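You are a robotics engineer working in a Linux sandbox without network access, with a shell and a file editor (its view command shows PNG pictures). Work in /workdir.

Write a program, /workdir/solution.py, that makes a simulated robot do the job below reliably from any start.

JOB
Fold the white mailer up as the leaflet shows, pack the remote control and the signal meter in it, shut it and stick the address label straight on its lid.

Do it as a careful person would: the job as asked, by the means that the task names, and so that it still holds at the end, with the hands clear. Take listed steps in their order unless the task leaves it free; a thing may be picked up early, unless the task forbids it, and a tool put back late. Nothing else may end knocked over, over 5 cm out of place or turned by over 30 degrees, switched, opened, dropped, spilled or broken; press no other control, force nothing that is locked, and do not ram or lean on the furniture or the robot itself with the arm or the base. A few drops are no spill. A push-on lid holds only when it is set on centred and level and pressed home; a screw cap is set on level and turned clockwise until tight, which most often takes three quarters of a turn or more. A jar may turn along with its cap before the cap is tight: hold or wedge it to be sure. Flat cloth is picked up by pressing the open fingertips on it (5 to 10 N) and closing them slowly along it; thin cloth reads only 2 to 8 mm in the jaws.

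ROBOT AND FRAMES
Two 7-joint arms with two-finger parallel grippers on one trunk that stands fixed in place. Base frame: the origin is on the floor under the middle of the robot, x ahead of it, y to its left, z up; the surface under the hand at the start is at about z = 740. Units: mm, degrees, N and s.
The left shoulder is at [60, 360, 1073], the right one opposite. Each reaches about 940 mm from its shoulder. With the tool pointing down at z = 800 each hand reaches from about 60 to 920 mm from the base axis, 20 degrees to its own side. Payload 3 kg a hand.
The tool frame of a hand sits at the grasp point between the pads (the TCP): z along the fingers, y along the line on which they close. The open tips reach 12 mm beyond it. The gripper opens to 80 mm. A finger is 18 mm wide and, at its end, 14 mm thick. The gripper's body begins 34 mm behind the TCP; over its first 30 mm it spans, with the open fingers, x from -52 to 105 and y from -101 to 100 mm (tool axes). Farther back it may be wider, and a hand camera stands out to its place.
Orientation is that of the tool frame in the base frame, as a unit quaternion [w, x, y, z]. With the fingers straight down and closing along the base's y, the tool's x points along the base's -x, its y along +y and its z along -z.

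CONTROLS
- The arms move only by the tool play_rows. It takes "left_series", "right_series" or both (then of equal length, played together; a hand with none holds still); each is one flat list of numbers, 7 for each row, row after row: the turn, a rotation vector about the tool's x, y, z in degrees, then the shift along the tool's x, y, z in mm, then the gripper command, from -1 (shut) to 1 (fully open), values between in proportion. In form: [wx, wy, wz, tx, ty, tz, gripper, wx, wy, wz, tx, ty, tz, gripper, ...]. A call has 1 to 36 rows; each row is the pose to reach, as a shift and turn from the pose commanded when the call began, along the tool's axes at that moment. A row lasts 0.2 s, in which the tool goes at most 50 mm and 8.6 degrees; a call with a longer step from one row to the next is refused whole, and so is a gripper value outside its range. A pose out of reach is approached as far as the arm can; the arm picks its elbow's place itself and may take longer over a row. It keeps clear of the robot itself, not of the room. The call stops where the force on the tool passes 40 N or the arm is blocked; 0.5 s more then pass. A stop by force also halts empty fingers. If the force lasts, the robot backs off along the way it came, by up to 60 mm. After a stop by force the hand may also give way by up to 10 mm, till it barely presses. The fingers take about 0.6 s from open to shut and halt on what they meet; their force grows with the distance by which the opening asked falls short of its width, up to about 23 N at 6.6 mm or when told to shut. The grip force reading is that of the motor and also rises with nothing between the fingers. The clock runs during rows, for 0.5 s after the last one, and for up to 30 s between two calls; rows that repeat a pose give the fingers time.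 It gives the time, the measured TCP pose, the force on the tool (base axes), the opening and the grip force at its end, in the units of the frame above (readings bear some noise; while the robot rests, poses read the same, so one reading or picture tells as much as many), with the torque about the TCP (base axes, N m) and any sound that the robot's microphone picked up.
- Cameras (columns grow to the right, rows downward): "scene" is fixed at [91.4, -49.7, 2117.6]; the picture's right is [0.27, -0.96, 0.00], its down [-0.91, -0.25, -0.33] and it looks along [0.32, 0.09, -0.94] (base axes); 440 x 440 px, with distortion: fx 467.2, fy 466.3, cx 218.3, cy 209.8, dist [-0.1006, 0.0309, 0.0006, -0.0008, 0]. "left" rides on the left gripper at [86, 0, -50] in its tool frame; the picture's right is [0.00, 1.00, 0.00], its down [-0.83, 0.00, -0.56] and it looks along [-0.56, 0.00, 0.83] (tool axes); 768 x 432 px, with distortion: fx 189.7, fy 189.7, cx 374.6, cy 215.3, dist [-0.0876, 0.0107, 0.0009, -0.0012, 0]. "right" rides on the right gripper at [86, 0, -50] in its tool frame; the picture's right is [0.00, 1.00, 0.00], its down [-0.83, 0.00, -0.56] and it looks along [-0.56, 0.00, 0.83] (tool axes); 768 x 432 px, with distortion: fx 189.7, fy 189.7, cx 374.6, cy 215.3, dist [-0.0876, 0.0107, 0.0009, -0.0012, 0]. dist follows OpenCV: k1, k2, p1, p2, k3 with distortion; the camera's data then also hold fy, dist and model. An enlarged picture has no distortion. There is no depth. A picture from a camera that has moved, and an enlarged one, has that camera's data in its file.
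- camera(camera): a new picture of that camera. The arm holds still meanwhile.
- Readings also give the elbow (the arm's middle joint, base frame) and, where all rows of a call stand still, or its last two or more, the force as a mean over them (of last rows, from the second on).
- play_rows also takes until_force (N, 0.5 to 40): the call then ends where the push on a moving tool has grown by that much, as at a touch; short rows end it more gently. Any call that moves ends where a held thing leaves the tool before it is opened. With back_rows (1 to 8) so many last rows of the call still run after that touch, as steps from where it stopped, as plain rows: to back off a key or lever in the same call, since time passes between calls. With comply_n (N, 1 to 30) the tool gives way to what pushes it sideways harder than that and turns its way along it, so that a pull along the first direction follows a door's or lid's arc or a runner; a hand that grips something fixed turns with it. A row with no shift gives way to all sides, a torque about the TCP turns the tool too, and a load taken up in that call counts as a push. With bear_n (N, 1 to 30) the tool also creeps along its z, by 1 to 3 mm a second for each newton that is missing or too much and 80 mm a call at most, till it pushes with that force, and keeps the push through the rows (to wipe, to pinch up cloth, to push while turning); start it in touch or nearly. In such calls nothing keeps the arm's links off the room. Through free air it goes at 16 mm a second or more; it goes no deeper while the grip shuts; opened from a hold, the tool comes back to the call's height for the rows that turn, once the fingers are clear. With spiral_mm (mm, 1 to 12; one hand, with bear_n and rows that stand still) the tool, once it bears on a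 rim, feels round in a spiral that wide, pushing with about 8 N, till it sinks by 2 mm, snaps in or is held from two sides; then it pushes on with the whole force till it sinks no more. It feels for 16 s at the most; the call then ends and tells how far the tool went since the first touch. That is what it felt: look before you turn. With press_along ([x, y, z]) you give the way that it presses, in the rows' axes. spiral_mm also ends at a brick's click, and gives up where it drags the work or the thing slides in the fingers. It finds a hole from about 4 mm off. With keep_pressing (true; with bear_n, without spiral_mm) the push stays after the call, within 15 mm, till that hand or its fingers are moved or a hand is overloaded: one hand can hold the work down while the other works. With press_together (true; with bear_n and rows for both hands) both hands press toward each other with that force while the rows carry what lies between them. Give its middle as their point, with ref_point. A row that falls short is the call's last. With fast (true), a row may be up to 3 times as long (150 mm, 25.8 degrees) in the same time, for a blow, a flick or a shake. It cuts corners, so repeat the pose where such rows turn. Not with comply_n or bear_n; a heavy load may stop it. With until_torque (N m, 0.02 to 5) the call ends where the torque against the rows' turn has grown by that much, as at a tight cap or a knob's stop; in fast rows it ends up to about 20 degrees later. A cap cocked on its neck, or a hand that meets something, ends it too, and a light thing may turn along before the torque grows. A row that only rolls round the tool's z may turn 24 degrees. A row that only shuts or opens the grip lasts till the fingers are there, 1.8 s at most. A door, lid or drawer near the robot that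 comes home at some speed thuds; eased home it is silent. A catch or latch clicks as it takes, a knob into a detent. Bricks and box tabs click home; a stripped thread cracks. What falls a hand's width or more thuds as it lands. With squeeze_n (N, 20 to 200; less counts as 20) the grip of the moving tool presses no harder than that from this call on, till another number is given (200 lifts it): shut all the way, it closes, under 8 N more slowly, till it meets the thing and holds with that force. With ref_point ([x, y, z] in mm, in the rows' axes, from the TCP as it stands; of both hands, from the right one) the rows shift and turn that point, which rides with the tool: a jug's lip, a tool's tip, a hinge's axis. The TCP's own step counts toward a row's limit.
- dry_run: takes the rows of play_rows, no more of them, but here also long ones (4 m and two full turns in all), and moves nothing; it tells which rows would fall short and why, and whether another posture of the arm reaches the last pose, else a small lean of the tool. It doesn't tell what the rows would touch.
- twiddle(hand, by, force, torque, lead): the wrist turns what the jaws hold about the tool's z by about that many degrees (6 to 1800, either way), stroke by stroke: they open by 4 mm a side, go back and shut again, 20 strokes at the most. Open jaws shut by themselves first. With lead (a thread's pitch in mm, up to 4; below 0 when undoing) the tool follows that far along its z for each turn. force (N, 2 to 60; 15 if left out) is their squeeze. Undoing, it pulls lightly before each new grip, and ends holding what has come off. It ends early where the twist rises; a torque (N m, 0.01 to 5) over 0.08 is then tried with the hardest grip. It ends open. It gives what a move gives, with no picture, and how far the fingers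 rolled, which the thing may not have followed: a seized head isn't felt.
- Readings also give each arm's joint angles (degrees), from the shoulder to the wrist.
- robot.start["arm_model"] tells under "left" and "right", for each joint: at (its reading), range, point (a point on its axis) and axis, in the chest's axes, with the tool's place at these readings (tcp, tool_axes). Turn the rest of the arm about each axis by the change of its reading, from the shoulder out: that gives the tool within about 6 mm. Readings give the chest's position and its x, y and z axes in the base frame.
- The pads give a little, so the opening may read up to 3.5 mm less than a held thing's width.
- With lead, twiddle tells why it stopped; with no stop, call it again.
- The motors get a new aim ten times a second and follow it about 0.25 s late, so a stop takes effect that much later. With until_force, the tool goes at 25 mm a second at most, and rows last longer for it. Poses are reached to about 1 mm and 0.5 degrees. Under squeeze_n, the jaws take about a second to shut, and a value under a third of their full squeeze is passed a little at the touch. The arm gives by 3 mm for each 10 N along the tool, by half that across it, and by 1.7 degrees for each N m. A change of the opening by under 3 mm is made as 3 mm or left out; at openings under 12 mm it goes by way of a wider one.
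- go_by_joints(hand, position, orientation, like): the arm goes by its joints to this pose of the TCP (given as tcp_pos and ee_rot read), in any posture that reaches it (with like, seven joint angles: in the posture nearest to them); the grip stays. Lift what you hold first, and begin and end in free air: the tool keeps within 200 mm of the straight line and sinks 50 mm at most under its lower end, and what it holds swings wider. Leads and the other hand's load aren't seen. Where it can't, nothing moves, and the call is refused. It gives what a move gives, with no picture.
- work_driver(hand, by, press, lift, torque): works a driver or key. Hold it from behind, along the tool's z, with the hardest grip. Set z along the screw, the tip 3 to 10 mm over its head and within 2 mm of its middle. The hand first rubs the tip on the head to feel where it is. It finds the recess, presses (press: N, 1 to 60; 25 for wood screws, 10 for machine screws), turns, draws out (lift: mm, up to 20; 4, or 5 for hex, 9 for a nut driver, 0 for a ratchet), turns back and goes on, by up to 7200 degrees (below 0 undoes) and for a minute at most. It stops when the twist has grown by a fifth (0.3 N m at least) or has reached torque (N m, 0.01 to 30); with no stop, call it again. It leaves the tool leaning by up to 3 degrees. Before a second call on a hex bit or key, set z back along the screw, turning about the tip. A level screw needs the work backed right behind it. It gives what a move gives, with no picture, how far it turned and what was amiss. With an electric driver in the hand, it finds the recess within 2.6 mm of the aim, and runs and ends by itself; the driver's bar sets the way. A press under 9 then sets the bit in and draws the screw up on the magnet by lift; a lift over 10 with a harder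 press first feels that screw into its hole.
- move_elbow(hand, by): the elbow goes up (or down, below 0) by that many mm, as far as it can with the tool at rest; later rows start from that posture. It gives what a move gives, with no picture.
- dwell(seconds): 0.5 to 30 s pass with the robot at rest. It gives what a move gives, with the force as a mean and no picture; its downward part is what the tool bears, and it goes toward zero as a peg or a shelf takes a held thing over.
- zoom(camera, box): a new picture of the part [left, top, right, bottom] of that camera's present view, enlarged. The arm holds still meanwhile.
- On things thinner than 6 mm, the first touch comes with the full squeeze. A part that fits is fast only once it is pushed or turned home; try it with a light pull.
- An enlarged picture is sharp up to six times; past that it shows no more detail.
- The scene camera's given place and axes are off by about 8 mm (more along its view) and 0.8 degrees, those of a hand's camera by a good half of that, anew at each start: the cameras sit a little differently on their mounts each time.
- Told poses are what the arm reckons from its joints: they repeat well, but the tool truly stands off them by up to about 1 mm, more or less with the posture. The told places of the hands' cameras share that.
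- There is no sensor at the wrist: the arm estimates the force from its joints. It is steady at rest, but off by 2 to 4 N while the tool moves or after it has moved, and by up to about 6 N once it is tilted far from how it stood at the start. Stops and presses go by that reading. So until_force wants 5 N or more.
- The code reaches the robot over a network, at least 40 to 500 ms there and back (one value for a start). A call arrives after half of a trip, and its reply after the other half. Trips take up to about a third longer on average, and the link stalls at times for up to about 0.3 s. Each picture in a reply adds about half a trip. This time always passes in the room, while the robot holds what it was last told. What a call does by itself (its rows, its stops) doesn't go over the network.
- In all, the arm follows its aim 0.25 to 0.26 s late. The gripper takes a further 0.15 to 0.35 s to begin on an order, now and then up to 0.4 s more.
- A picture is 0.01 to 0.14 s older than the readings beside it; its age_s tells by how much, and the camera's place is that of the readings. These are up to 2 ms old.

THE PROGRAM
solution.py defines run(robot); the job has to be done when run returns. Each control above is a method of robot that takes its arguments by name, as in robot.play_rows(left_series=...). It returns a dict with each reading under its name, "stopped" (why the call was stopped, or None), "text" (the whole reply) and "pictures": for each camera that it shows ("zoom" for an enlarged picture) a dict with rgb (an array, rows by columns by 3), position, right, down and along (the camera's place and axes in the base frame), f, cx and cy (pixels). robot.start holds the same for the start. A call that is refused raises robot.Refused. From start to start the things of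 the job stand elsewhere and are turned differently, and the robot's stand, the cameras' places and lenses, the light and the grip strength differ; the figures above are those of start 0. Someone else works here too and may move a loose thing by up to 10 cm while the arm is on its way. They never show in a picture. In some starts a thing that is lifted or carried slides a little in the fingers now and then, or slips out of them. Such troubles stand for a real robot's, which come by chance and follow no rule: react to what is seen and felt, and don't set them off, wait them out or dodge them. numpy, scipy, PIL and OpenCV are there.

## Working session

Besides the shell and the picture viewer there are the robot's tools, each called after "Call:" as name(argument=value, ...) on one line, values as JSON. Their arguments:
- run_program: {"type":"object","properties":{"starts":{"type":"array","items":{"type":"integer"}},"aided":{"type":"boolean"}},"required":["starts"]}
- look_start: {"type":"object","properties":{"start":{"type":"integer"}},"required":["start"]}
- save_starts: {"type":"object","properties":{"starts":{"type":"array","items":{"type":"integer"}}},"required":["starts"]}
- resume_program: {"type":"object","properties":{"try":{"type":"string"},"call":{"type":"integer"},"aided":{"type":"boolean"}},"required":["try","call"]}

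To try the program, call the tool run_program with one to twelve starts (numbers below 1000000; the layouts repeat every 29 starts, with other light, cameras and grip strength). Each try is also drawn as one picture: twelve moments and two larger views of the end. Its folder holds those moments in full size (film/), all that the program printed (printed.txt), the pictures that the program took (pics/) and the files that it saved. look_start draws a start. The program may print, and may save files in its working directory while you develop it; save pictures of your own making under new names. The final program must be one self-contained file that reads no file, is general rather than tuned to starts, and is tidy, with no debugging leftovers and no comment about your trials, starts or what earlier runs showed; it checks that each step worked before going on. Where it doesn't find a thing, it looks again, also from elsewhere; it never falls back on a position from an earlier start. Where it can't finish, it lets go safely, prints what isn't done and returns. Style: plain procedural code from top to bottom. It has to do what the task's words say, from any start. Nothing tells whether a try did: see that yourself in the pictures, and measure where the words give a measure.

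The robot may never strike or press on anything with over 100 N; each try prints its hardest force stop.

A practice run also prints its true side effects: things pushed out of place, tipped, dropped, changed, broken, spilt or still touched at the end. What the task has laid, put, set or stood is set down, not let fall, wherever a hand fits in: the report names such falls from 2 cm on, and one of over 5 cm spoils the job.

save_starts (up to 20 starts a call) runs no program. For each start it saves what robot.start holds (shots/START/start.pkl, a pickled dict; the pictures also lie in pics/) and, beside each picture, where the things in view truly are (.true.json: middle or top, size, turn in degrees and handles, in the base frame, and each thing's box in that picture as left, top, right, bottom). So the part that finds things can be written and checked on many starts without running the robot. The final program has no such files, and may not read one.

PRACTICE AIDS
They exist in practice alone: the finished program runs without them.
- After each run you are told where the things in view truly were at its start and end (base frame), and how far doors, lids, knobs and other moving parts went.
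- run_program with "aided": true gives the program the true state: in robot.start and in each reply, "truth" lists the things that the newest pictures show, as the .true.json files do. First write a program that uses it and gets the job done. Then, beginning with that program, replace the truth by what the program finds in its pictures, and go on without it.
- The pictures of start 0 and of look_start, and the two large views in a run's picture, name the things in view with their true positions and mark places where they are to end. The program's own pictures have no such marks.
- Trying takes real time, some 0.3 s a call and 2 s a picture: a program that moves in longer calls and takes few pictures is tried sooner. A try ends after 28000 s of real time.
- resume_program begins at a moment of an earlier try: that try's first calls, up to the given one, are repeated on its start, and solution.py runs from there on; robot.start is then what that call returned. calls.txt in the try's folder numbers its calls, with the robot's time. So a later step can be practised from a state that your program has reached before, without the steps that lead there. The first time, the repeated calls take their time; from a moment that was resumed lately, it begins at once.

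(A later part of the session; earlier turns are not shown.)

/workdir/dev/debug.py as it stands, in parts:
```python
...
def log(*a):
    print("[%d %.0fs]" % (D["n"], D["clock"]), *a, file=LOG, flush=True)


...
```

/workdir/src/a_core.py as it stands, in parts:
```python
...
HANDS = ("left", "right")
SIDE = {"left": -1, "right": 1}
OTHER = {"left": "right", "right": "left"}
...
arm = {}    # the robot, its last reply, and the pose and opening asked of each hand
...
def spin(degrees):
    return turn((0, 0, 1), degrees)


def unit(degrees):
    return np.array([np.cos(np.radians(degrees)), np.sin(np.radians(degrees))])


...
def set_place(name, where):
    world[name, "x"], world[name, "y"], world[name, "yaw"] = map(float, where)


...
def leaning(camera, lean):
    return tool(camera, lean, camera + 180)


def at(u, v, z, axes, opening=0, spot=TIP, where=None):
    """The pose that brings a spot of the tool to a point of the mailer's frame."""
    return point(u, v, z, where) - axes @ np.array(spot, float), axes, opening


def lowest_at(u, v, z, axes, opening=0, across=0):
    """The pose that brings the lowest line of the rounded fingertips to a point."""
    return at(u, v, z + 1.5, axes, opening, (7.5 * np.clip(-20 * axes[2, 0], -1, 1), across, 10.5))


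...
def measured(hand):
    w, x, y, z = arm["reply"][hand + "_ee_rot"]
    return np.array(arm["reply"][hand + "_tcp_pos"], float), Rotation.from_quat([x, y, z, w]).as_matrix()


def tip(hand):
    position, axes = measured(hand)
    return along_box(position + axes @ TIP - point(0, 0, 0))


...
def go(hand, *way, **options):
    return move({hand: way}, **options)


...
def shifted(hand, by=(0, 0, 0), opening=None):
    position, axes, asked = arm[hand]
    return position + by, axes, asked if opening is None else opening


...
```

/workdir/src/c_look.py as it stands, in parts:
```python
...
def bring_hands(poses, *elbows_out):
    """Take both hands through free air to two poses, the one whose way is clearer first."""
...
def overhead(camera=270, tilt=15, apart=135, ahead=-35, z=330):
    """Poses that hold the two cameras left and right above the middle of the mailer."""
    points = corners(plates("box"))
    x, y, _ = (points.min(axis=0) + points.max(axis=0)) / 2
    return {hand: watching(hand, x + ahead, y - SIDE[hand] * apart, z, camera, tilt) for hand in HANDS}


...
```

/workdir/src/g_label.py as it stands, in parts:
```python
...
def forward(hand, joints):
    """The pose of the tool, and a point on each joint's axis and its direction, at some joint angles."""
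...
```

```bash
cd /workdir && grep "work_place\|== look" runs/089_start11/log.txt | cut -c1-130 | head -8; echo ---26;  dev/L 089_start26 "step 1 " "END" 190 | grep -B3 "TROUBLE\|SHORT" | cut -c1-190 | head -48
```

```text
[18 25s] == work_place cpu 2.0 front [ 554.2  176.2 -114.3] -> [ 470.  184. -100.]
[34 62s] == look cpu 0.3 [ 479.   182.2 -102.4] share 0.92 box err uv[-0.4  1. ] yaw -0.4 (age 0) 
[34 62s] == work_place cpu 1.9 front [ 479.   182.2 -102.4] -> [ 470.  184. -100.]
[50 91s] == look cpu 0.3 [ 479.1  181.9 -102.3] share 0.92 box err uv[-0.1  1.1] yaw -0.3 (age 0) 
[50 91s] == work_place cpu 1.7 front [ 479.1  181.9 -102.3] -> [ 470.  184. -100.]
[66 119s] == look cpu 0.3 [ 478.7  182.  -102.3] share 0.91 box err uv[-0.2  0.6] yaw -0.3 (age 0) 
[66 119s] == work_place cpu 1.7 front [ 478.7  182.  -102.3] -> [ 470.  184. -100.]
[82 149s] == look cpu 0.3 [ 478.1  181.8 -102.2] share 0.90 box err uv[-0.1  1.1] yaw -0.2 (age 0) 
---26
[93] edge_on:197 | l [-16.3 -123 4] F[-1.3 -5 2.1] w0.0 
[94] edge_on:197 | l [-16.2 -122.8 4.1] F[-1.2 -8.9 5.4] w0.0 
[95] pry_up:1133 | l [-16.9 -115.6 29.4] F[-1 0.1 0.6] w0.0 STOP row 9 (right hand): passed its limit at 43 N front=6
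[95] TROUBLE a move was stopped: stopped in row 9 (right hand): the force on the tool passed its limit at 43 N (the readings are from after the stop); the commanded pose is now the measured 
--
[176] edge_on:197 | r [17.3 275.8 5.2] F[-0.3 5.8 1.6] w0.0 
[177] edge_on:197 | r [17.8 275 5] F[-0 8.4 1.6] w0.0 
[178] pry_up:1133 | r [17 253.4 41.8] F[-0.8 -1.8 0.3] w0.0 
[178] TROUBLE a flap slipped off the finger achieve:1734 crease_tuck:1179 pry_up:1135
--
[275] edge_on:197 | l [-85.2 24.9 45.2] F[-4.9 1.7 17.5] w3.0 back=145 lid=-133 lbe=-21 rbe=-21
[276] edge_on:197 | l [-85.1 23.7 42.8] F[-4.2 1.4 17.3] w3.0 back=147 lid=-136 lbe=-28 rbe=-28
[277] edge_on:197 | l [-85.3 25 45.3] F[-1.3 8 6.1] w3.0 STOP row 1 (left hand): the arm was blocked (arm near the other back=145 lid=-133 lbe=-24 rbe=-24
[277] TROUBLE a move was stopped: stopped in row 1 (left hand): the arm was blocked (arm near the other arm); the commanded pose is now the measured one achieve:1734 raise_back_wall:1214 edg
--
[380] seat_tab:1296 | r [92.1 0.3 23.3] F[-3.1 -3.3 4.1] w9.9 ro=90 rt=52 ri=124
[381] seat_tab:1299 | r [92.7 -0.4 24.5] F[-12.2 -3.3 5.6] w16.8 rt=45 ri=122 box@[4.2 -1.8 2]-1
[382] seat_tab:1301 | r [92.1 0 20.3] F[-3.5 -2.3 3.4] w17.7 STOP row 6 (right hand): passed its limit at 40 N back=73
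[382] TROUBLE a move was stopped: stopped in row 6 (right hand): the force on the tool passed its limit at 40 N (the readings are from after the stop); the commanded pose is now the measured
--
[406] persist:174 | r [89.3 -20.3 55.4] F[-0.6 -2.7 4.2] w63.0 rbe=86 rt=39 ri=82
[407] persist:174 | r [88.2 -10.8 54.2] F[3.4 -2.6 8.8] w40.8 STOP row 7 (right hand): passed its limit at 42 N back=70 rbe=99 rt=97 ri=20 box@[-4.9 2 2]2
[408] persist:176 | r [88.1 -8.7 52.7] F[2.9 -3.7 10.2] w40.2 STOP row 10 (right hand): passed its limit at 42 N rbe=97 rt=116 ri=-0 box@[-6.7 3.3 2]2
[408] TROUBLE a move was stopped: stopped in row 10 (right hand): the force on the tool passed its limit at 42 N (the readings are from after the stop); the commanded pose is now the measure
--
[434] persist:174 | r [91.6 -0.1 31.4] F[-1.2 -1.2 1.7] w12.6 box@[0.9 -1.5 2]-0
[435] seat_tab:1292 | r [86.5 -0.1 23.4] F[-0.6 -1.5 3.3] w27.9 rfe=95 ro=8 rt=118 ri=46
[436] seat_tab:1296 | r [91.8 0.2 23.2] F[-0.2 -1 4.4] w2.4 rfe=92 ro=2 ri=49
[436] TROUBLE the side wall did not roll over the ears achieve:1734 <lambda>:1762 roll_side:1281 seat_tab:1298
--
[463] persist:174 | r [91.3 -0.3 31.4] F[0.4 -0.9 1.7] w13.2 rt=72
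[464] seat_tab:1292 | r [85.7 -0.3 22.8] F[0 -1 2] w28.2 ro=1 rt=79 ri=13
[465] seat_tab:1296 | r [92.1 -0.2 22.8] F[-1 -1.7 -0.1] w2.4 rfe=92 rt=75 ri=11
[465] TROUBLE the side wall did not roll over the ears achieve:1734 <lambda>:1762 roll_side:1281 seat_tab:1298
--
[468] recover:1719 | l [-63.9 -52.7 38] F[0.6 1.9 1.4] w27.0 
[469] lift_off:226 | l [-64.1 -52.2 188.9] F[-0.8 0.5 -0.4] w27.0 ro=13 rt=70
[474] == look cpu 0.5 [422.3 54.8 279.9] share 0.86 box err uv[-0.8 0.4] yaw -0.1 (age 0) front=91 back=66/67 lid=-74/-74 tuck=70/65 lw=92/90 lfe=82 lbe=90/88 rw=92/90 rfe=80/86 rbe=90/88 ro
[474] TROUBLE rolling a side wall failed run:1799 fold_box:1762 achieve:1970 achieve:1740
```

```bash
cd /workdir && dev/L 089_start10 "step 9 " "step 10" 190; dev/L 089_start16 "step 9 " "step 10" 190 | tail -8; echo; dev/L 089_start10 "step 11 " "END" 210 | grep -B4 -A2 "TROUBLE\|REFUS"; grep go_b runs/089_start10/log.txt | tail -3 | cut -c1-150
```

```text
[339] #### step 9 packing the remote
[344] == relocate cpu 0.7 remote moved 9.3 [503.1 562.9 -3.2] remote err uv[1.9 0.2] yaw 0.8 (age 0)
[345] pick_up:1339 | l [-451.2 56.4 74.7] F[-1 -0.1 2.6] w79.9 
[347] == relocate cpu 0.6 remote moved 3.9 [500 563.3 -2.4] remote err uv[5 0.1] yaw 1.6 (age 0)
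[348] pick_up:1348 | l [-451.7 53.8 31.2] F[-1.4 0.3 0.4] w62.2 
[349] pick_up:1349 | l [-451.5 54 6.1] F[-0.8 -0.9 0.1] w62.2 
[350] pick_up:1351 | l [-451.7 53.8 6.2] F[0.6 0.7 0.1] w39.6 
[351] carry:1359 | l [-451.5 53.7 39.7] F[0.7 1 -0.7] w23.7 STOP row 2 (left hand): the held thing left the tool; the comman remote@[-451.4 56.7 8]-92
[351] TROUBLE the remote slipped out of the fingers achieve:1734 <lambda>:1769 pack:1411 pick_up:1354 carry:1362
[352] recover:1719 | l [-451.6 53.7 39.5] F[0.8 1.1 -0.8] w47.4 
[353] lift_off:226 | l [-452.4 53.7 188.4] F[-0 -0.3 2] w47.4 
[358] == look cpu 0.3 [463.8 109.5 -87.8] share 0.99 box err uv[0.5 0.8] yaw 0.2 (age 0) front=92 back=90 lid=-78/-77 tuck=69/66 lw=90/88 lfe=90 lbe=90/89 lo=90/90 lt=90/92 li=90 rw=93/90 rf
[360] == lies_inside cpu 0.1 True
[360] #### step 10 packing the meter
[340] carry:1359 | l [-344.2 134.5 40.2] F[2.1 -2.8 -2.8] w39.4 remote@[-345.4 134.3 42]-170
[341] carry:1359 | l [-343.3 134.6 131.1] F[1.7 -2.5 -1.5] w4.9 thud STOP row 5 (left hand): the held thing left the tool; the comman remote@[-348.9 160.2 8]-167
[341] TROUBLE the remote slipped out of the fingers achieve:1734 <lambda>:1769 pack:1414 carry:1362
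[342] recover:1719 | l [-343.3 134.7 131.3] F[2.2 -2.6 -1] w29.0 
[343] lift_off:226 | l [-343.6 134.8 188.1] F[1.5 -1.4 -3] w29.0 
[348] == look cpu 0.3 [424.1 -108.4 -93.4] share 0.94 box err uv[-0.6 1.1] yaw -0.4 (age 0) front=92 back=90 lid=-80/-79 tuck=68/65 lw=93/90 lfe=90 lbe=90/89 lo=90/90 lt=90/83 li=90/97 rw=92
[350] == lies_inside cpu 0.1 True
[350] #### step 10 packing the meter

[450] go_b take_label:1634 | r [133.6 -197.4 178.5] F[1.2 -0.4 -0.6] w79.9 q[28 9 -13 135 -144 20 -113] 
[451] take_label:1635 | r [139.3 -196 100.2] F[0.6 -0.4 0.2] w44.0 
[452] take_label:1636 | r [170.4 -191.4 77.7] F[0.8 -1.3 0.7] w44.0 
[453] take_label:1637 | r [169.6 -190.8 82.2] F[1.4 -0.9 1.1] w0.4 STOP row 8 (right hand): passed its limit at 40 N label@[195.5 -186.4 83]-80
[453] TROUBLE a move was stopped: stopped in row 8 (right hand): the force on the tool passed its limit at 40 N (the readings are from after the stop); the commanded pose is now the measured one achieve:1734 <l
[454] lift_off:226 | r [169.8 -191.2 192.7] F[2.2 -0.5 0] w0.4 label@[188.8 -188.7 175]-80t41
[457] END cpu 30.960773284
[455 1100s] REFUSED go_by_joints bring_hands:721 it found no way there; nothing moved
[456 1102s] go_b bring_hands:723 | l [-62.3 333.5 248. ] F[-0.6 -0.   1.1] w79.9 q[  3  -3  -1 131   1  67   2]   
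[457 1102s] REFUSED go_by_joints bring_hands:724 it found no way there; nothing moved
```

```bash
cd /workdir && dev/L 089_start23 "step 11 " "END" 200 | grep -v "drag:"; echo;  dev/L 089_start16 "step 11 " "END" 170 | grep -v "drag:" | head -42
```

```text
[518] #### step 11 swinging the lid up
[524] pinch_card:1046 | r [30.1 -52.8 42] F[-0.2 1.7 -0.6] w3.0 
[533] == look cpu 0.3 [469.7 208.9 -179.8] share 0.93 box err uv[-0.7 0.1] yaw 0.2 (age 0) front=93/90 back=90 lid=-81/-81 tuck=68/65 lw=93/90 lfe=90/89 lbe=90/89 lo=90/90 lt=90/92 li=90/87 rw=93/90 r
[537] swing_lid:1457 | l [-0.5 -51.2 79.8] F[2.3 0.2 0.5] w59.4 | r [0.6 177.2 62.1] F[-4.6 1.3 3.1] w49.8 
[538] swing_lid:1458 | l [0.1 -52.2 59.1] F[2.7 -2.2 1.1] w59.4 
[539] bear:221 | l [0.4 -51.6 44] F[3.5 0.5 2.8] w59.7 box@[5.6 -20.1 1]2 remote@[5.6 -16.1 11]-178 meter@[4.6 -20.1 27]-177
[540] swing_lid:1460 | r [0.2 43.4 139.5] F[-1.8 2.8 0.2] w49.8 lid=-10 box@[7.6 -27.1 1]1 remote@[7.6 -19.1 11]180 meter@[5.6 -23.1 36]-179t28
[541] dwel swing_lid:1461 | l [-0.8 -51.4 31.4] F[1.8 -0.5 7.2] w59.4 | r [0.4 43.5 139.5] F[-1.8 2.5 0.2] w49.8 
[542] lift_off:226 | l [-0.3 -51.5 38.7] F[2.6 -2 -0.1] w59.4 meter@[6.6 -24.1 27]-179
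[543] swing_lid:1463 | l [0.3 -84.7 64.5] F[3.2 -0.3 3.3] w79.5 STOP row 5 (left hand): passed its limit at 40 N lid=-17 box@[7.6 -38.1 1]-0 remote@[7.6 -26.1 11]179 meter@[6.6 -31.1 27]-179
[543] TROUBLE a move was stopped: stopped in row 5 (left hand): the force on the tool passed its limit at 40 N (the readings are from after the stop); the commanded pose is now the measured one achiev
[544] lift_off:226 | l [0 -85.5 189.3] F[4.1 -2.1 0] w79.5 
[545] lift_off:226 | r [0.6 44 193.1] F[-2.6 1.3 0.3] w49.8 lid=-32 tuck=56
[560] == look cpu 4.0 [456.2 272.6 -181.8] share 0.92 box err uv[-0.2 0.4] yaw 0.2 (age 0) front=93/90 back=90/91 lid=-52/-53 tuck=70/66 lw=93/90 lfe=90/89 lbe=90 lo=90/90 lt=90/92 li=90/87 rw=93/90 r
[564] TROUBLE a move was stopped: stopped in row 3 (right hand): the force on the tool passed its limit at 82 N (the readings are from after the stop); the commanded pose is now the measured one make_
[565] lift_off:226 | r [30.1 -52.5 188.1] F[-1 -1.3 -0.9] w25.5 tuck=77
[590] TROUBLE the mailer was not found run:1799 shut_box:1777 achieve:1970 achieve:1732 make_ready:1090 wrapped:1921 look:762
[590] END cpu 46.110603288

[375] #### step 11 swinging the lid up
[381] pinch_card:1046 | l [-30.1 -53.2 42.3] F[0.6 -0.7 -0.9] w2.9 box@[0.1 -2.3 2]-0
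[390] == look cpu 0.3 [462.3 14.9 0.2] share 0.91 box err uv[0.3 -0.1] yaw 0.2 (age 0) front=93/90 back=90 lid=-80/-79 tuck=68/65 lw=93/90 lfe=90 lbe=90 lo=90 lt=90/83 li
[394] swing_lid:1457 | l [-0.3 177.7 63.7] F[-0.7 -0.9 -1.3] w50.0 | r [-0.5 -52 79.9] F[-0.5 -2 0.7] w59.9 
[395] swing_lid:1458 | r [-0.3 -51.2 61.3] F[-3.1 -2.5 8.9] w60.1 
[396] bear:221 | r [-0.2 -51.1 61.1] F[-4.8 -3.1 17.8] w60.1 
[397] swing_lid:1460 | l [-0.4 43.3 139.2] F[-1.6 -0.3 -0.9] w50.0 lid=7
[398] dwel swing_lid:1461 | l [-0.3 43.4 139.4] F[-1.4 -0.3 -1] w50.0 | r [0.5 -51.6 61.2] F[-4.4 -3 17.8] w60.1 
[399] lift_off:226 | r [-0.4 -51.2 64.7] F[-2.1 -1.9 -0.4] w59.9 box@[-0.3 -3.9 1]-0 meter@[1.7 -1.9 11]1
[400] swing_lid:1463 | r [0.3 -80.4 29.3] F[-1 -2 0.5] w79.9 back=91 lid=4 box@[-0.3 -6.9 1]-0 meter@[1.7 -4.9 11]1
[401] swing_lid:1464 | r [0.4 -58.9 29.6] F[0.4 -3.3 0.1] w79.9 lid=8 box@[-0.3 0.1 1]-0 meter@[1.7 1.1 11]1
[402] swing_lid:1465 | l [-0 1.7 131.2] F[-0.8 -0.1 -2.3] w50.0 lid=33 box@[-0.3 1.1 4]-0t3 meter@[1.7 2.1 14]-0t3
[403] dwel swing_lid:1466 | l [0.1 1.8 131.4] F[-0.4 -0.3 -2.6] w50.0 | r [0.4 -58.9 29.6] F[0.1 -2.6 0] w79.9 
[404] swing_lid:1467 | r [0.6 -125.6 39] F[-2.2 -0.9 -0.2] w79.9 lid=31 box@[-0.3 -5.9 2]-0 meter@[1.7 -6.9 12]-0
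[405] swing_lid:1468 | l [-0.1 -25.2 111] F[-1.6 1.3 0.7] w50.0 lid=53 box@[0.7 -13.9 1]1 meter@[2.7 -13.9 11]1
[406] dwel swing_lid:1469 | l [-0.1 -25.1 111.2] F[-2.1 1.9 0.4] w50.0 | r [0.7 -125.4 38.9] F[-2.5 -1 -0.3] w79.9 
[407] swing_lid:1470 | l [-0.5 140.5 189.5] F[-0.8 -2.6 -1.8] w50.0 lid=10 box@[-0.3 -15.9 1]-0 meter@[2.7 -15.9 11]1
[413] == look cpu 0.4 [462.3 -1.2 0.4] share 0.86 box err uv[0.3 -0.2] yaw 0.4 (age 0) front=93/91 back=88/91 lid=15/10 tuck=64/66 lw=93/90 lfe=90 lbe=90 lo=90 lt=90/82 l
[413] #### step 12 shutting the lid
[417] tuck_in:1490 | r [-0.2 6.1 220.4] F[-2 -1.2 0.6] w79.9 
[418] tuck_in:1491 | r [0 -51 105.1] F[0.1 -0.7 1.6] w79.9 lid=49 box@[0.6 -5.8 1]1 meter@[2.6 -4.9 11]1
[419] tuck_in:1493 | l [-0.5 75 29.4] F[-2 -0.6 -2.2] w79.9 box@[0.6 -8.8 1]1 meter@[2.6 -6.9 11]1
[420] tuck_in:1494 | l [-0.1 58.4 29] F[-0.4 -0.7 -1] w79.9 lid=47
[421] tuck_in:1495 | r [0.5 -30.6 85.3] F[-2.4 -2.7 5.8] w30.2 tuck=148 box@[1.4 -31.8 1]1 meter@[4.5 -27.9 11]1
[422] tuck_in:1498 | r [3.2 -37 89.3] F[0.1 -4.8 8.8] w35.5 STOP row 24 (right hand): passed its limit at 45 N lid=56 tuck=154 box@[3.5 -29.9 2]1 meter@[6.5 -25.9 12]1
[422] TROUBLE a move was stopped: stopped in row 24 (right hand): the force on the tool passed its limit at 45 N (the readings are from after the stop); the commanded pos
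[423] lift_off:226 | r [2.1 -37.5 134] F[-0.3 -1.5 -0.1] w24.7 STOP row 4 (right hand): the held thing left the tool; the comma lid=25 tuck=116 box@[3.4 -41.9 1]1 meter@[
[424] lift_off:226 | l [0 58.9 191] F[-0.7 -2.2 -1.9] w79.9 lid=22 tuck=107
[440] == look cpu 4.2 [465.7 -43.2 0.7] share 0.77 box err uv[0.7 -0.3] yaw -0.3 (age 0) front=93/91 back=88/91 lid=15/11 tuck=92/94 lw=96/90 lfe=90 lbe=90 lo=90 lt=90/82
[444] tuck_in:1490 | r [0.2 6.6 221.1] F[0.4 -1.2 0.9] w79.7 
[445] tuck_in:1491 | r [0.2 -50.9 105.9] F[-1.7 0.6 1.7] w79.7 lid=50 box@[0.2 -5.8 1]0 meter@[2.3 -0.8 11]0
[446] tuck_in:1493 | l [-0.3 75.2 29.6] F[0.2 -2.4 -1.7] w79.9 
[447] tuck_in:1494 | l [-0.5 57.9 29.9] F[-1.4 -1 -0.4] w79.9 box@[0.2 -7.8 1]0
[448] tuck_in:1495 | r [-0.3 -30.5 83.7] F[-3 -2.4 1.9] w27.2 lid=65 tuck=120 box@[0.3 -0.8 1]0 meter@[2.3 5.2 11]0
[449] tuck_in:1498 | r [0.2 -43.8 59.3] F[-4.1 -4.8 15.7] w32.6 lid=92 tuck=93 box@[1.2 -3.8 1]0 meter@[3.3 2.2 11]0
[450] dwel tuck_in:1500 | l [-0.5 58.1 30.2] F[-2.2 -0.7 -0.9] w79.9 | r [0.2 -43.8 59.3] F[-3.7 -4.7 15.5] w32.6 
[451] tuck_in:1501 | r [-0.1 -40.2 200.2] F[-0.3 -1.5 -1.7] w33.5 lid=37 box@[1.2 -5.8 1]0
[452] tuck_in:1502 | l [-0.3 175.4 123.1] F[-1.8 -2.8 -2.5] w79.9 
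[458] == look cpu 0.4 [467.2 -50.5 0.7] share 0.67 box err uv[0.2 -1.5] yaw -0.3 (age 0) front=94/89 back=90/91 lid=38/37 tuck=95/93 lw=97/90 lfe=90 lbe=90 lo=90 lt=90/82
[462] tuck_in:1490 | r [-0.5 -28.2 210] F[1.2 -0.8 -0.1] w79.9 
[463] tuck_in:1491 | r [0.1 -50.8 105.2] F[-0.6 -0.8 1.1] w79.9 lid=52 meter@[0.9 7.5 11]0
[464] tuck_in:1493 | l [-0.2 75.2 29.5] F[-0.8 1.2 -1.7] w79.9 box@[-0.2 -0.5 1]0
```

```bash
cd /workdir && ls runs/089_start23/pics | wc -l; ls runs/089_start23/pics | tail -32 | tr '\n' ' '; sed -n '/^\[533 /,/^\[540 /p' runs/089_start23/log.txt | cut -c1-170; grep -h "tuck_in" runs/089_start20/log.txt runs/089_start10/log.txt | sed 's/ play / /; s/\[ */[/g; s/  */ /g' | cut -c1-150
```

```text
170
605_zoom.json 605_zoom.png 606_zoom.json 606_zoom.png 610_left.json 610_left.png 611_right.json 611_right.png 615_zoom.json 615_zoom.png 616_zoom.json 616_zoom.png 626_zoom.json 626_zoom.png 627_zoom.json 627_zoom.png 631_left.json 631_left.png 632_right.json 632_right.png 636_zoom.json 636_zoom.png 637_zoom.json 637_zoom.png 641_left.json 641_left.png 642_right.json 642_right.png 646_zoom.json 646_zoom.png 647_zoom.json 647_zoom.png [533 1034s] zoom close_view:646 {'camera': 'right', 'box': [367, 76, 576, 281]}
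[533 1034s] == look cpu 0.3 [ 469.7  208.9 -179.8] share 0.93 box err uv[-0.7  0.1] yaw 0.2 (age 0) front=93/90 back=90 lid=-81/-81 tuck=68/65 lw=93/90 lfe=90/89 lbe=90/8
[533 1034s] == work_place cpu 0.3 lid [ 469.7  208.9 -179.8] -> [ 469.7  208.9 -179.8]
[534 1040s] go_b bring_hands:721 | r [  0.  177.7 161.6] F[-2.4 -0.3  1.4] w79.8 q[ -39   52   78  139   43    0 -114]   back=90 lid=-78 tuck=54 box@[  5.7 -15.1   1. ]3 
[535 1043s] go_b bring_hands:725 | l [ -0.3 -51.2 170.1] F[ 1.4 -1.4  0.5] w79.5 q[  44   -7  -38  152   40   38 -117]   rt=86
[536 1045s] play bring_hands:726 | l [ -0.3 -51.2 170.1] F[ 1.2 -1.7  0.4] w59.4 | r [ -0.  177.9 161.6] F[-2.1 -0.2  1.7] w49.8   
[537 1047s] play swing_lid:1457 | l [ -0.5 -51.2  79.8] F[2.3 0.2 0.5] w59.4 | r [  0.6 177.2  62.1] F[-4.6  1.3  3.1] w49.8   
[538 1049s] play swing_lid:1458 | l [  0.1 -52.2  59.1] F[ 2.7 -2.2  1.1] w59.4   
[539 1051s] play bear:221 | l [  0.4 -51.6  44. ] F[3.5 0.5 2.8] w59.7   box@[  5.6 -20.1   1. ]2 remote@[  5.6 -16.1  11. ]-178 meter@[  4.6 -20.1  27. ]-177
[540 1058s] play swing_lid:1460 | r [  0.2  43.4 139.5] F[-1.8  2.8  0.2] w49.8   lid=-10 box@[  7.6 -27.1   1. ]1 remote@[  7.6 -19.1  11. ]180 meter@[  5.6 -23.1  36. ]
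[517 1009s] tuck_in:1490 | r [0.1 7.4 220.4] F[0.1 -0.4 0.3] w79.9 
[518 1014s] tuck_in:1491 | r [0.7 -51.6 105.4] F[0.7 1.2 2.1] w79.9 lid=52 box@[0.7 -1.3 1. ]0 remote@[0.7 1.7 11. ]0 meter@[5.7 1.7 27. ]-180
[519 1015s] tuck_in:1493 | l [0.1 75.2 29.1] F[2.9 2.8 1. ] w79.9 
[520 1016s] tuck_in:1494 | l [-0.7 58.2 29.2] F[3.7 4.7 2.5] w79.9 
[521 1022s] tuck_in:1495 | r [0.6 -31.5 84.8] F[-1. -2.4 1. ] w27.8 lid=66 tuck=111 box@[0.7 0.7 1. ]0 remote@[1.7 3.7 11. ]-1
[522 1029s] tuck_in:1498 | r [0.2 -43.8 59.8] F[-2.5 -4. 17.5] w33.3 lid=92 tuck=88 box@[1.7 -2.3 1. ]0 remote@[2.7 1.7 11. ]-1
[523 1031s] dwel tuck_in:1500 | l [-0.5 58.3 29.6] F[2.8 4.4 1.7] w79.9 | r [0.2 -43.8 59.7] F[-2.5 -3.8 17.8] w33.3 
[524 1035s] tuck_in:1501 | r [-0.2 -39.7 200.3] F[0.8 1. -0.7] w34.0 
[525 1037s] tuck_in:1502 | l [-0.6 175.3 123.1] F[2.8 2.3 -0.2] w79.9 
[429 1028s] tuck_in:1490 | r [0.4 6.5 222.1] F[0.4 -0.1 1.6] w79.5 
[430 1034s] tuck_in:1491 | r [0. -51.1 105.5] F[0.7 1.3 0.5] w79.5 lid=49 box@[1.2 -5.4 1. ]-0 meter@[3.9 -3.9 11. ]1
[431 1036s] tuck_in:1493 | l [-0.5 75.2 29.2] F[1.4 1.4 2.4] w79.9 box@[0.7 -8.6 2. ]-0 meter@[4.3 -5.9 11. ]-0
[432 1037s] tuck_in:1494 | l [-0. 58.8 30.1] F[1.6 2.3 -1.7] w79.9 lid=47
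[433 1044s] tuck_in:1495 | r [0.9 -32.4 84.2] F[1.5 -3.1 0.5] w28.9 lid=66 tuck=112 box@[1.2 -0.3 1. ]1 meter@[4.4 4.3 11. ]1
[434 1051s] tuck_in:1498 | r [0.6 -43.8 59.6] F[-1.2 -3.7 14.1] w34.4 lid=92 tuck=88 box@[1.6 -2.3 1. ]-0
[435 1054s] dwel tuck_in:1500 | l [-0.1 58.1 30.1] F[0.6 1.5 1.5] w79.9 | r [0.7 -43.7 59.6] F[-0.8 -3.6 13.9] w34.4 
[436 1058s] tuck_in:1501 | r [0. -40.2 200.3] F[0.8 -1. -1. ] w34.8 
[437 1060s] tuck_in:1502 | l [-0.2 175.3 123.4] F[-1.3 2.5 0.4] w79.9 
```

```bash
cd /workdir && cat > /tmp/x.py <<'E'
def gaps():
    out = {}
    for h in HANDS:
        p, R, P, A = forward(h, np.array(arm["reply"][h + "_joint angles"], float))
        axis = p - 210 * R[:, 2]
        out[h] = dict(fore=np.linspace(P[3], P[4], 20), wrist=np.linspace(P[4], axis, 6), fl=np.linspace(axis + (axis - p) * 0.2, p - 105 * R[:, 2], 8))
    return sorted((round(np.linalg.norm(a[:, None] - b, axis=2).min()), m + "-" + n) for m, a in out["left"].items() for n, b in out["right"].items())[:3]

def wdir(h):
    p, R, P, A = forward(h, np.array(arm["reply"][h + "_joint angles"], float))
    d = P[4] - (p - 210 * R[:, 2])
    return round(np.degrees(np.arctan2(-SIDE[h] * d[1], -d[0])))

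def experiment():
    G = globals()
    G["TABLE"] = 765.0
    for hand, x, y, yaw, outs in CASES:
        set_place("box", (x, y, yaw))
        other, sign = OTHER[hand], SIDE[hand]
        def wing(wall, lid, opening=0, above=4):
            spot = (51.5, 1.5) + 59 * unit(wall) + 26 * unit(lid) + above * unit(lid + 90)
            return at(sign * 84.5, *spot, leaning(270, lid), opening)
        def note(t):
            log("####", hand, x, y, outs, t, tip(hand), "W", wdir(hand), wdir(other), gaps(), *[np.round(arm["reply"][h + "_joint angles"]).astype(int) for h in (hand, other)], "SHORT" * any("out of reach" in k for k in arm["reply"]))
        try:
            bring_hands(overhead())
            holder = leaning(270, 24)
            bring_hands({other: lowest_at(-sign * 150, -10, 150, leaning(270, 10), 80), hand: wing(0, 0, 36, 160)}, *[dict(w=hand, h=other)[c] for c in outs])
            go(other, lowest_at(-sign * 150, -22, 40, holder, 80))
            for z, mm in ((40, 40), (9, 11), (3, 2), (3, 2)):
                go(other, lowest_at(-sign * 40, -22, z, holder, 80), mm=mm)
            go(hand, wing(0, 0, 3))
            note("begin")
            go(hand, *[wing(now, np.interp(now, (0, 30, 70, 147), (0, 14, 8, 10))) for now in np.linspace(5, 147, 32)], mm=10, slack=99)
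            go(hand, wing(159, 10), mm=2.5, slack=99)
            note("end")
            go(hand, shifted(hand, spin(yaw) @ (0, -60, 0)), mm=2.5, slack=99)
            note("probe")
            go(hand, wing(90, 10, 30, 80), slack=99)
        except Exception as e:
            log("#### EXC", e)
            for h in HANDS:
                arm[h] = (*measured(h), 30)
CASES=[("left",446,80,-90,"w"),("left",446,80,-90,""),("left",446,80,-90,"h"),("left",446,160,-90,""),("right",446,-80,-90,""),("right",446,20,-90,""),("right",446,20,-90,"h")]
E
python mk.py resume=087_start1:1 call=0 exp=/tmp/x.py keep=0
```

```text
087_start1 call 0
```

Call:
run_program(starts=[17], aided=true)

```text
start 17: the program ran to its end; ended at 77 s after 42 calls; force stops 2, the hardest at 56 N; side effects: none; picture: runs/090_start17/film.png
truly, at the start (base frame, mm): white mailer middle [493.0, 10.0, 741.0], turned -48.0 degrees; remote control middle [548.0, 282.0, 748.0], turned 178.0 degrees; white mailer inside top [495.0, 12.0, 743.0], turned -48.0 degrees; signal meter middle [491.0, 427.0, 748.0], turned 17.0 degrees; address label middle [665.0, -408.0, 815.0], turned -82.0 degrees; white mailer left lid wing middle [540.0, 196.0, 741.0], turned to 0.0 degrees (shut 90.0, open 0.0); white mailer tuck flap middle [667.0, 169.0, 741.0], turned to -0.0 degrees (shut 90.0, open 0.0); white mailer right front ear middle [511.0, -129.0, 741.0], turned to -0.0 degrees (shut 90.0, open 0.0); white mailer lid middle [611.0, 118.0, 741.0], turned to -0.0 degrees (shut 90.0, open 0.0); white mailer right inner wall middle [620.0, -131.0, 741.0], turned to -0.0 degrees (shut 90.0, open 0.0); white mailer right wall top middle [599.0, -108.0, 741.0], turned to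 -0.0 degrees (shut 90.0, open 0.0); white mailer right outer wall middle [577.0, -83.0, 741.0], turned to -0.0 degrees (shut 90.0, open 0.0); white mailer left back ear middle [474.0, 148.0, 741.0], turned to 0.0 degrees (shut 90.0, open 0.0); white mailer back wall middle [553.0, 64.0, 741.0], turned to -0.0 degrees (shut 90.0, open 0.0); white mailer front wall middle [433.0, -45.0, 741.0], turned to 0.0 degrees (shut 90.0, open 0.0); white mailer right back ear middle [629.0, -22.0, 741.0], turned to 0.0 degrees (shut 90.0, open 0.0)
truly, at the end (base frame, mm): white mailer middle [493.0, 10.0, 741.0], turned -48.0 degrees; remote control middle [548.0, 282.0, 748.0], turned 178.0 degrees; white mailer inside top [495.0, 12.0, 743.0], turned -48.0 degrees; signal meter middle [491.0, 427.0, 748.0], turned 17.0 degrees; address label middle [665.0, -408.0, 815.0], turned -82.0 degrees; white mailer left outer wall middle [408.0, 103.0, 741.0], turned to -0.0 degrees (shut 90.0, open 0.0); white mailer left wall top middle [386.0, 127.0, 741.0], turned to -0.0 degrees (shut 90.0, open 0.0); white mailer left inner wall middle [365.0, 151.0, 741.0], turned to -0.0 degrees (shut 90.0, open 0.0); white mailer left back ear middle [474.0, 148.0, 741.0], turned to 0.0 degrees (shut 90.0, open 0.0); white mailer left front ear middle [356.0, 41.0, 741.0], turned to -0.0 degrees (shut 90.0, open 0.0); white mailer left lid wing middle [540.0, 196.0, 741.0], turned to 0.0 degrees (shut 90.0, open 0.0); white mailer back wall middle [553.0, 64.0, 741.0], turned to -0.0 degrees (shut 90.0, open 0.0); white mailer front wall middle [433.0, -45.0, 741.0], turned to 0.0 degrees (shut 90.0, open 0.0); white mailer lid middle [611.0, 118.0, 741.0], turned to -0.0 degrees (shut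 90.0, open 0.0); white mailer right back ear middle [629.0, -22.0, 741.0], turned to 0.0 degrees (shut 90.0, open 0.0); white mailer tuck flap middle [667.0, 169.0, 741.0], turned to -0.0 degrees (shut 90.0, open 0.0)
truly, parts that move: white mailer left lid wing turns from 90 (shut) to 0 (open) degrees: 0 at the start, 0 to 0 on the way, 0 at the end; white mailer tuck flap turns from 90 (shut) to 0 (open) degrees: -0 at the start, -0 to -0 on the way, -0 at the end; white mailer right front ear turns from 90 (shut) to 0 (open) degrees: -0 at the start, -0 to -0 on the way, -0 at the end; white mailer lid turns from 90 (shut) to 0 (open) degrees: -0 at the start, -0 to -0 on the way, -0 at the end; white mailer right inner wall turns from 90 (shut) to 0 (open) degrees: -0 at the start, -0 to -0 on the way, -0 at the end; white mailer right wall top turns from 90 (shut) to 0 (open) degrees: -0 at the start, -0 to -0 on the way, -0 at the end; white mailer right outer wall turns from 90 (shut) to 0 (open) degrees: -0 at the start, -0 to -0 on the way, -0 at the end; white mailer left back ear turns from 90 (shut) to 0 (open) degrees: 0 at the start, 0 to 0 on the way, 0 at the end
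step 0 calls 42 t 76.6
```

```bash
cd /workdir && grep "####" runs/090_start17/log.txt | sed "s/.*#### //; s/\[ */[/g; s/  */ /g; s/'//g; s/, / /g"
```

```text
left 446 80 w begin [-83.9 136.2 6.2] W 54 111 [(236 fl-fl) (260 wrist-fl) (267 fore-fl)] [-26 44 44 120 -52 38 54] [53 29 -8 129 -68 15 113] 
left 446 80 w end [-84.3 21.1 31. ] W 79 111 [(143 fl-fl) (156 fl-wrist) (158 wrist-fl)] [-24 23 41 145 -68 19 79] [53 29 -8 129 -68 15 113] 
left 446 80 w probe [-88.7 -27.6 30.5] W 81 122 [(137 fl-fl) (150 fl-wrist) (153 wrist-fl)] [-25 18 43 152 -68 16 86] [58 29 -12 129 -77 13 120] 
EXC the right hand fell short of its aim
EXC a move was stopped: stopped in row 2 (right hand): the force on the tool passed its limit at 40 N (the readings are from after the stop) (hand on the other arm); the commanded pose is now the measured one
left 446 160 begin [-84.5 137.1 6.4] W 13 101 [(205 fore-fl) (206 fore-wrist) (208 wrist-fl)] [12 28 0 129 -1 23 13] [61 35 -9 119 -50 18 101] 
left 446 160 end [-84.5 21.4 31.6] W 35 101 [(144 fl-fl) (157 fl-wrist) (159 wrist-fl)] [21 13 -8 156 -21 1 34] [61 35 -9 119 -50 18 101] 
left 446 160 probe [-86.6 -31.4 33.7] W 38 111 [(137 fl-fl) (151 fl-wrist) (155 wrist-fl)] [34 9 -20 164 -24 -1 43] [66 35 -14 120 -58 14 107] 
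EXC a move was stopped: stopped in row 2 (left hand): the force on the tool passed its limit at 56 N (the readings are from after the stop) (hand on the other arm); the commanded pose is now the measured one
EXC it found no way there; nothing moved
EXC it found no way there; nothing moved
```

```bash
cd /workdir && for s in 6 13 20 26 10 23 16; do echo $s; sed -n '/step 4 /,/step 5 /p' runs/089_start$s/log.txt | grep -B3 "raise_back_wall:1207" | grep go_b | sed 's/F\[[^]]*\]//; s/\[ */[/g; s/  */ /g' | cut -c1-100; done; sed -n 16,24p runs/090_start17/log.txt | cut -c1-190
```

```text
6
[239 423s] go_b bring_hands:721 | r [150. -2.1 151.3] w80.0 q[33 3 4 146 -16 24 52] 
[240 427s] go_b bring_hands:725 | l [-84.5 134.7 161.4] w80.0 q[-106 -23 126 125 27 43 2] 
13
[258 507s] go_b bring_hands:721 | r [150.1 -2.7 152. ] w79.4 q[44 11 1 135 -16 28 59] 
[259 511s] go_b bring_hands:725 | l [-84.7 135.7 161.5] w80.0 q[-118 -17 130 130 20 40 -2] 
[286 567s] go_b bring_hands:721 | r [150. -2.7 151.5] w79.4 q[44 9 3 137 -17 28 60] 
[287 570s] go_b bring_hands:725 | l [-84.4 107.1 214.5] w80.0 q[-76 -13 88 135 18 50 0] 
20
[207 368s] go_b bring_hands:721 | r [150. -2.3 151. ] w79.9 q[44 6 -2 142 -15 26 55] 
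[208 372s] go_b bring_hands:725 | l [-84.2 135.3 161.5] w79.9 q[-113 -17 130 130 20 40 3] 
[235 420s] go_b bring_hands:721 | r [150.1 -2. 150.8] w79.9 q[45 5 -3 143 -15 25 54] 
[236 423s] go_b bring_hands:725 | l [-85. 109.9 212.6] w79.9 q[-50 7 68 132 -8 48 24] 
26
[262 537s] go_b bring_hands:721 | r [150.1 -2.4 151.4] w80.1 q[29 2 6 149 -12 21 35] 
[263 541s] go_b bring_hands:725 | l [-85. 135.6 161.1] w80.1 q[-92 -25 114 130 34 44 8] 
10
[164 355s] go_b bring_hands:721 | r [149.5 -2.3 151.6] w79.9 q[38 8 0 138 -14 26 48] 
[165 358s] go_b bring_hands:725 | l [-84.3 135.7 161.7] w79.9 q[-45 32 64 122 -39 49 45] 
23
[234 414s] go_b bring_hands:721 | r [149.3 -2.1 151.2] w79.8 q[40 10 0 136 -15 27 54] 
[235 416s] go_b bring_hands:725 | l [-84.6 135.6 161.2] w80.1 q[-44 29 60 123 -35 47 38] 
16
[118 235s] go_b bring_hands:721 | l [-149.8 -2.7 152. ] w79.9 q[37 4 4 144 -16 24 53] 
[119 240s] go_b bring_hands:725 | r [84.9 136.2 161.2] w79.7 q[-100 -22 117 131 29 42 0] 
[146 296s] go_b bring_hands:721 | l [-149.9 -3. 151.3] w79.9 q[36 4 4 144 -16 24 52] 
[147 299s] go_b bring_hands:725 | r [83.9 110.4 210.6] w79.9 q[-52 2 71 135 -3 44 24] 
[14 27s] #### left 446 80 w end [-84.3  21.1  31. ] W 79 111 [(143, 'fl-fl'), (156, 'fl-wrist'), (158, 'wrist-fl')] [-24  23  41 145 -68  19  79] [ 53  29  -8 129 -68  15 113] 
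[15 33s] play experiment:2036 | l [-88.7 -27.6  30.5] F[-6.5 35.3  1.3] w0.0   
[15 33s] #### left 446 80 w probe [-88.7 -27.6  30.5] W 81 122 [(137, 'fl-fl'), (150, 'fl-wrist'), (153, 'wrist-fl')] [-25  18  43 152 -68  16  86] [ 58  29 -12 129 -77  13 120] 
[16 34s] play experiment:2038 | l [-88.4 -27.3  31.5] F[-5.5 34.4  2.1] w30.0  SHORT l row 1 (row 1: the arm would meet the other arm; short by 37.0 mm and 0.0 degrees)  
[17 35s] play rise:702 | l [-85.6 -26.9  58.5] F[-5.2 30.1 14.3] w30.0 | r [ 38.6 -26.3  37.2] F[  4.4 -33.3 -14.4] w80.1  SHORT l row 1 (row 1: the arm would meet the other arm; short by 15
[17 35s] #### EXC the right hand fell short of its aim
[18 36s] play rise:702 | l [-78.4 -28.5  80.2] F[ 2.4 -2.8  0.9] w30.0 | r [ 42.7 -25.8  62.2] F[ 1.8 -0.9 -0.2] w30.0  STOP row 2 (right hand): passed its limit at 40 N  
[18 36s] #### EXC a move was stopped: stopped in row 2 (right hand): the force on the tool passed its limit at 40 N (the readings are from after the stop) (hand on the other arm); the comman
[19 38s] play rise:702 | l [ -2.3 -24.1 191.8] F[-2.3  4.9  8.8] w30.0 | r [122.1 -25.4 183. ] F[  2.2  -5.6 -11. ] w30.0   
```

```bash
cd /workdir && for d in runs/087_start* runs/089_start*; do sed -n '/step 7 /,/step 9 /p' $d/log.txt | grep go_b | grep "12[45]\.\?[0-9 ]*\] F" | sed 's/F\[[^]]*\]//; s/\[ */[/g; s/  */ /g; s/.*| \(.\) .* q\(\[[^]]*\]\).*/\1\2/' | head -3 | tr '\n' ' '; echo ${d#runs/}; done;  for d in runs/089_start6 runs/089_start26 runs/089_start23; do sed -n '/step 1 /,/step 3 /p' $d/log.txt | grep go_b | grep "1[56][09]\.\?[0-9 ]*\] F" | sed 's/F\[[^]]*\]//; s/\[ */[/g; s/  */ /g; s/.*| \(.\) .* q\(\[[^]]*\]\).*/\1\2/' | head -6 | tr '\n' ' '; echo ${d#runs/}; done
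```

```text
l[-52 15 85 157 1 12 -60] r[-40 18 75 154 -10 11 -47] 087_start1
087_start13
l[-55 14 88 158 4 12 -63] r[-38 19 74 154 -17 11 -40] 087_start15
087_start20
l[-85 20 104 166 -10 14 -63] r[-21 24 63 146 -36 13 -16] 087_start28
l[-76 19 98 163 -8 13 -61] r[-23 23 63 145 -27 14 -29] r[-22 23 62 145 -26 14 -29] 087_start6
l[-80 19 97 162 -7 14 -64] r[-19 30 60 137 -36 19 -25] 089_start10
089_start11
l[-61 28 71 144 -22 25 -64] l[-61 28 71 144 -21 25 -64] l[-61 28 71 145 -21 25 -65] 089_start13
l[-19 26 62 142 -32 16 -25] r[-92 21 109 169 -13 12 -56] 089_start16
l[-92 21 107 167 -11 15 -64] r[-14 26 59 141 -32 16 -20] 089_start20
l[-74 17 90 159 -5 13 -60] r[-22 24 62 144 -25 15 -32] 089_start23
l[-72 16 102 165 -11 7 -42] l[-71 15 101 165 -10 6 -43] l[-73 16 102 166 -12 6 -40] 089_start26
089_start6
l[19 -30 24 172 20 38 25] r[-69 20 112 165 -13 9 -37] l[-56 18 85 149 4 18 -65] r[-69 20 112 164 -12 10 -39] l[-56 18 85 150 4 18 -64] r[-30 44 61 115 -29 35 -48] 089_start6
l[23 4 -3 138 0 38 20] l[-76 20 124 170 -16 6 -30] r[-68 21 97 156 -7 15 -54] l[-76 21 123 169 -16 7 -31] r[-68 21 96 156 -7 15 -53] r[-36 42 64 121 -31 33 -46] 089_start26
r[36 -4 8 149 1 35 42] r[37 34 1 93 -1 54 -6] r[-42 15 94 156 -4 8 -39] l[-73 22 92 153 -4 20 -66] r[-42 16 93 156 -6 9 -38] l[-73 22 92 153 -4 20 -66] 089_start23
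```

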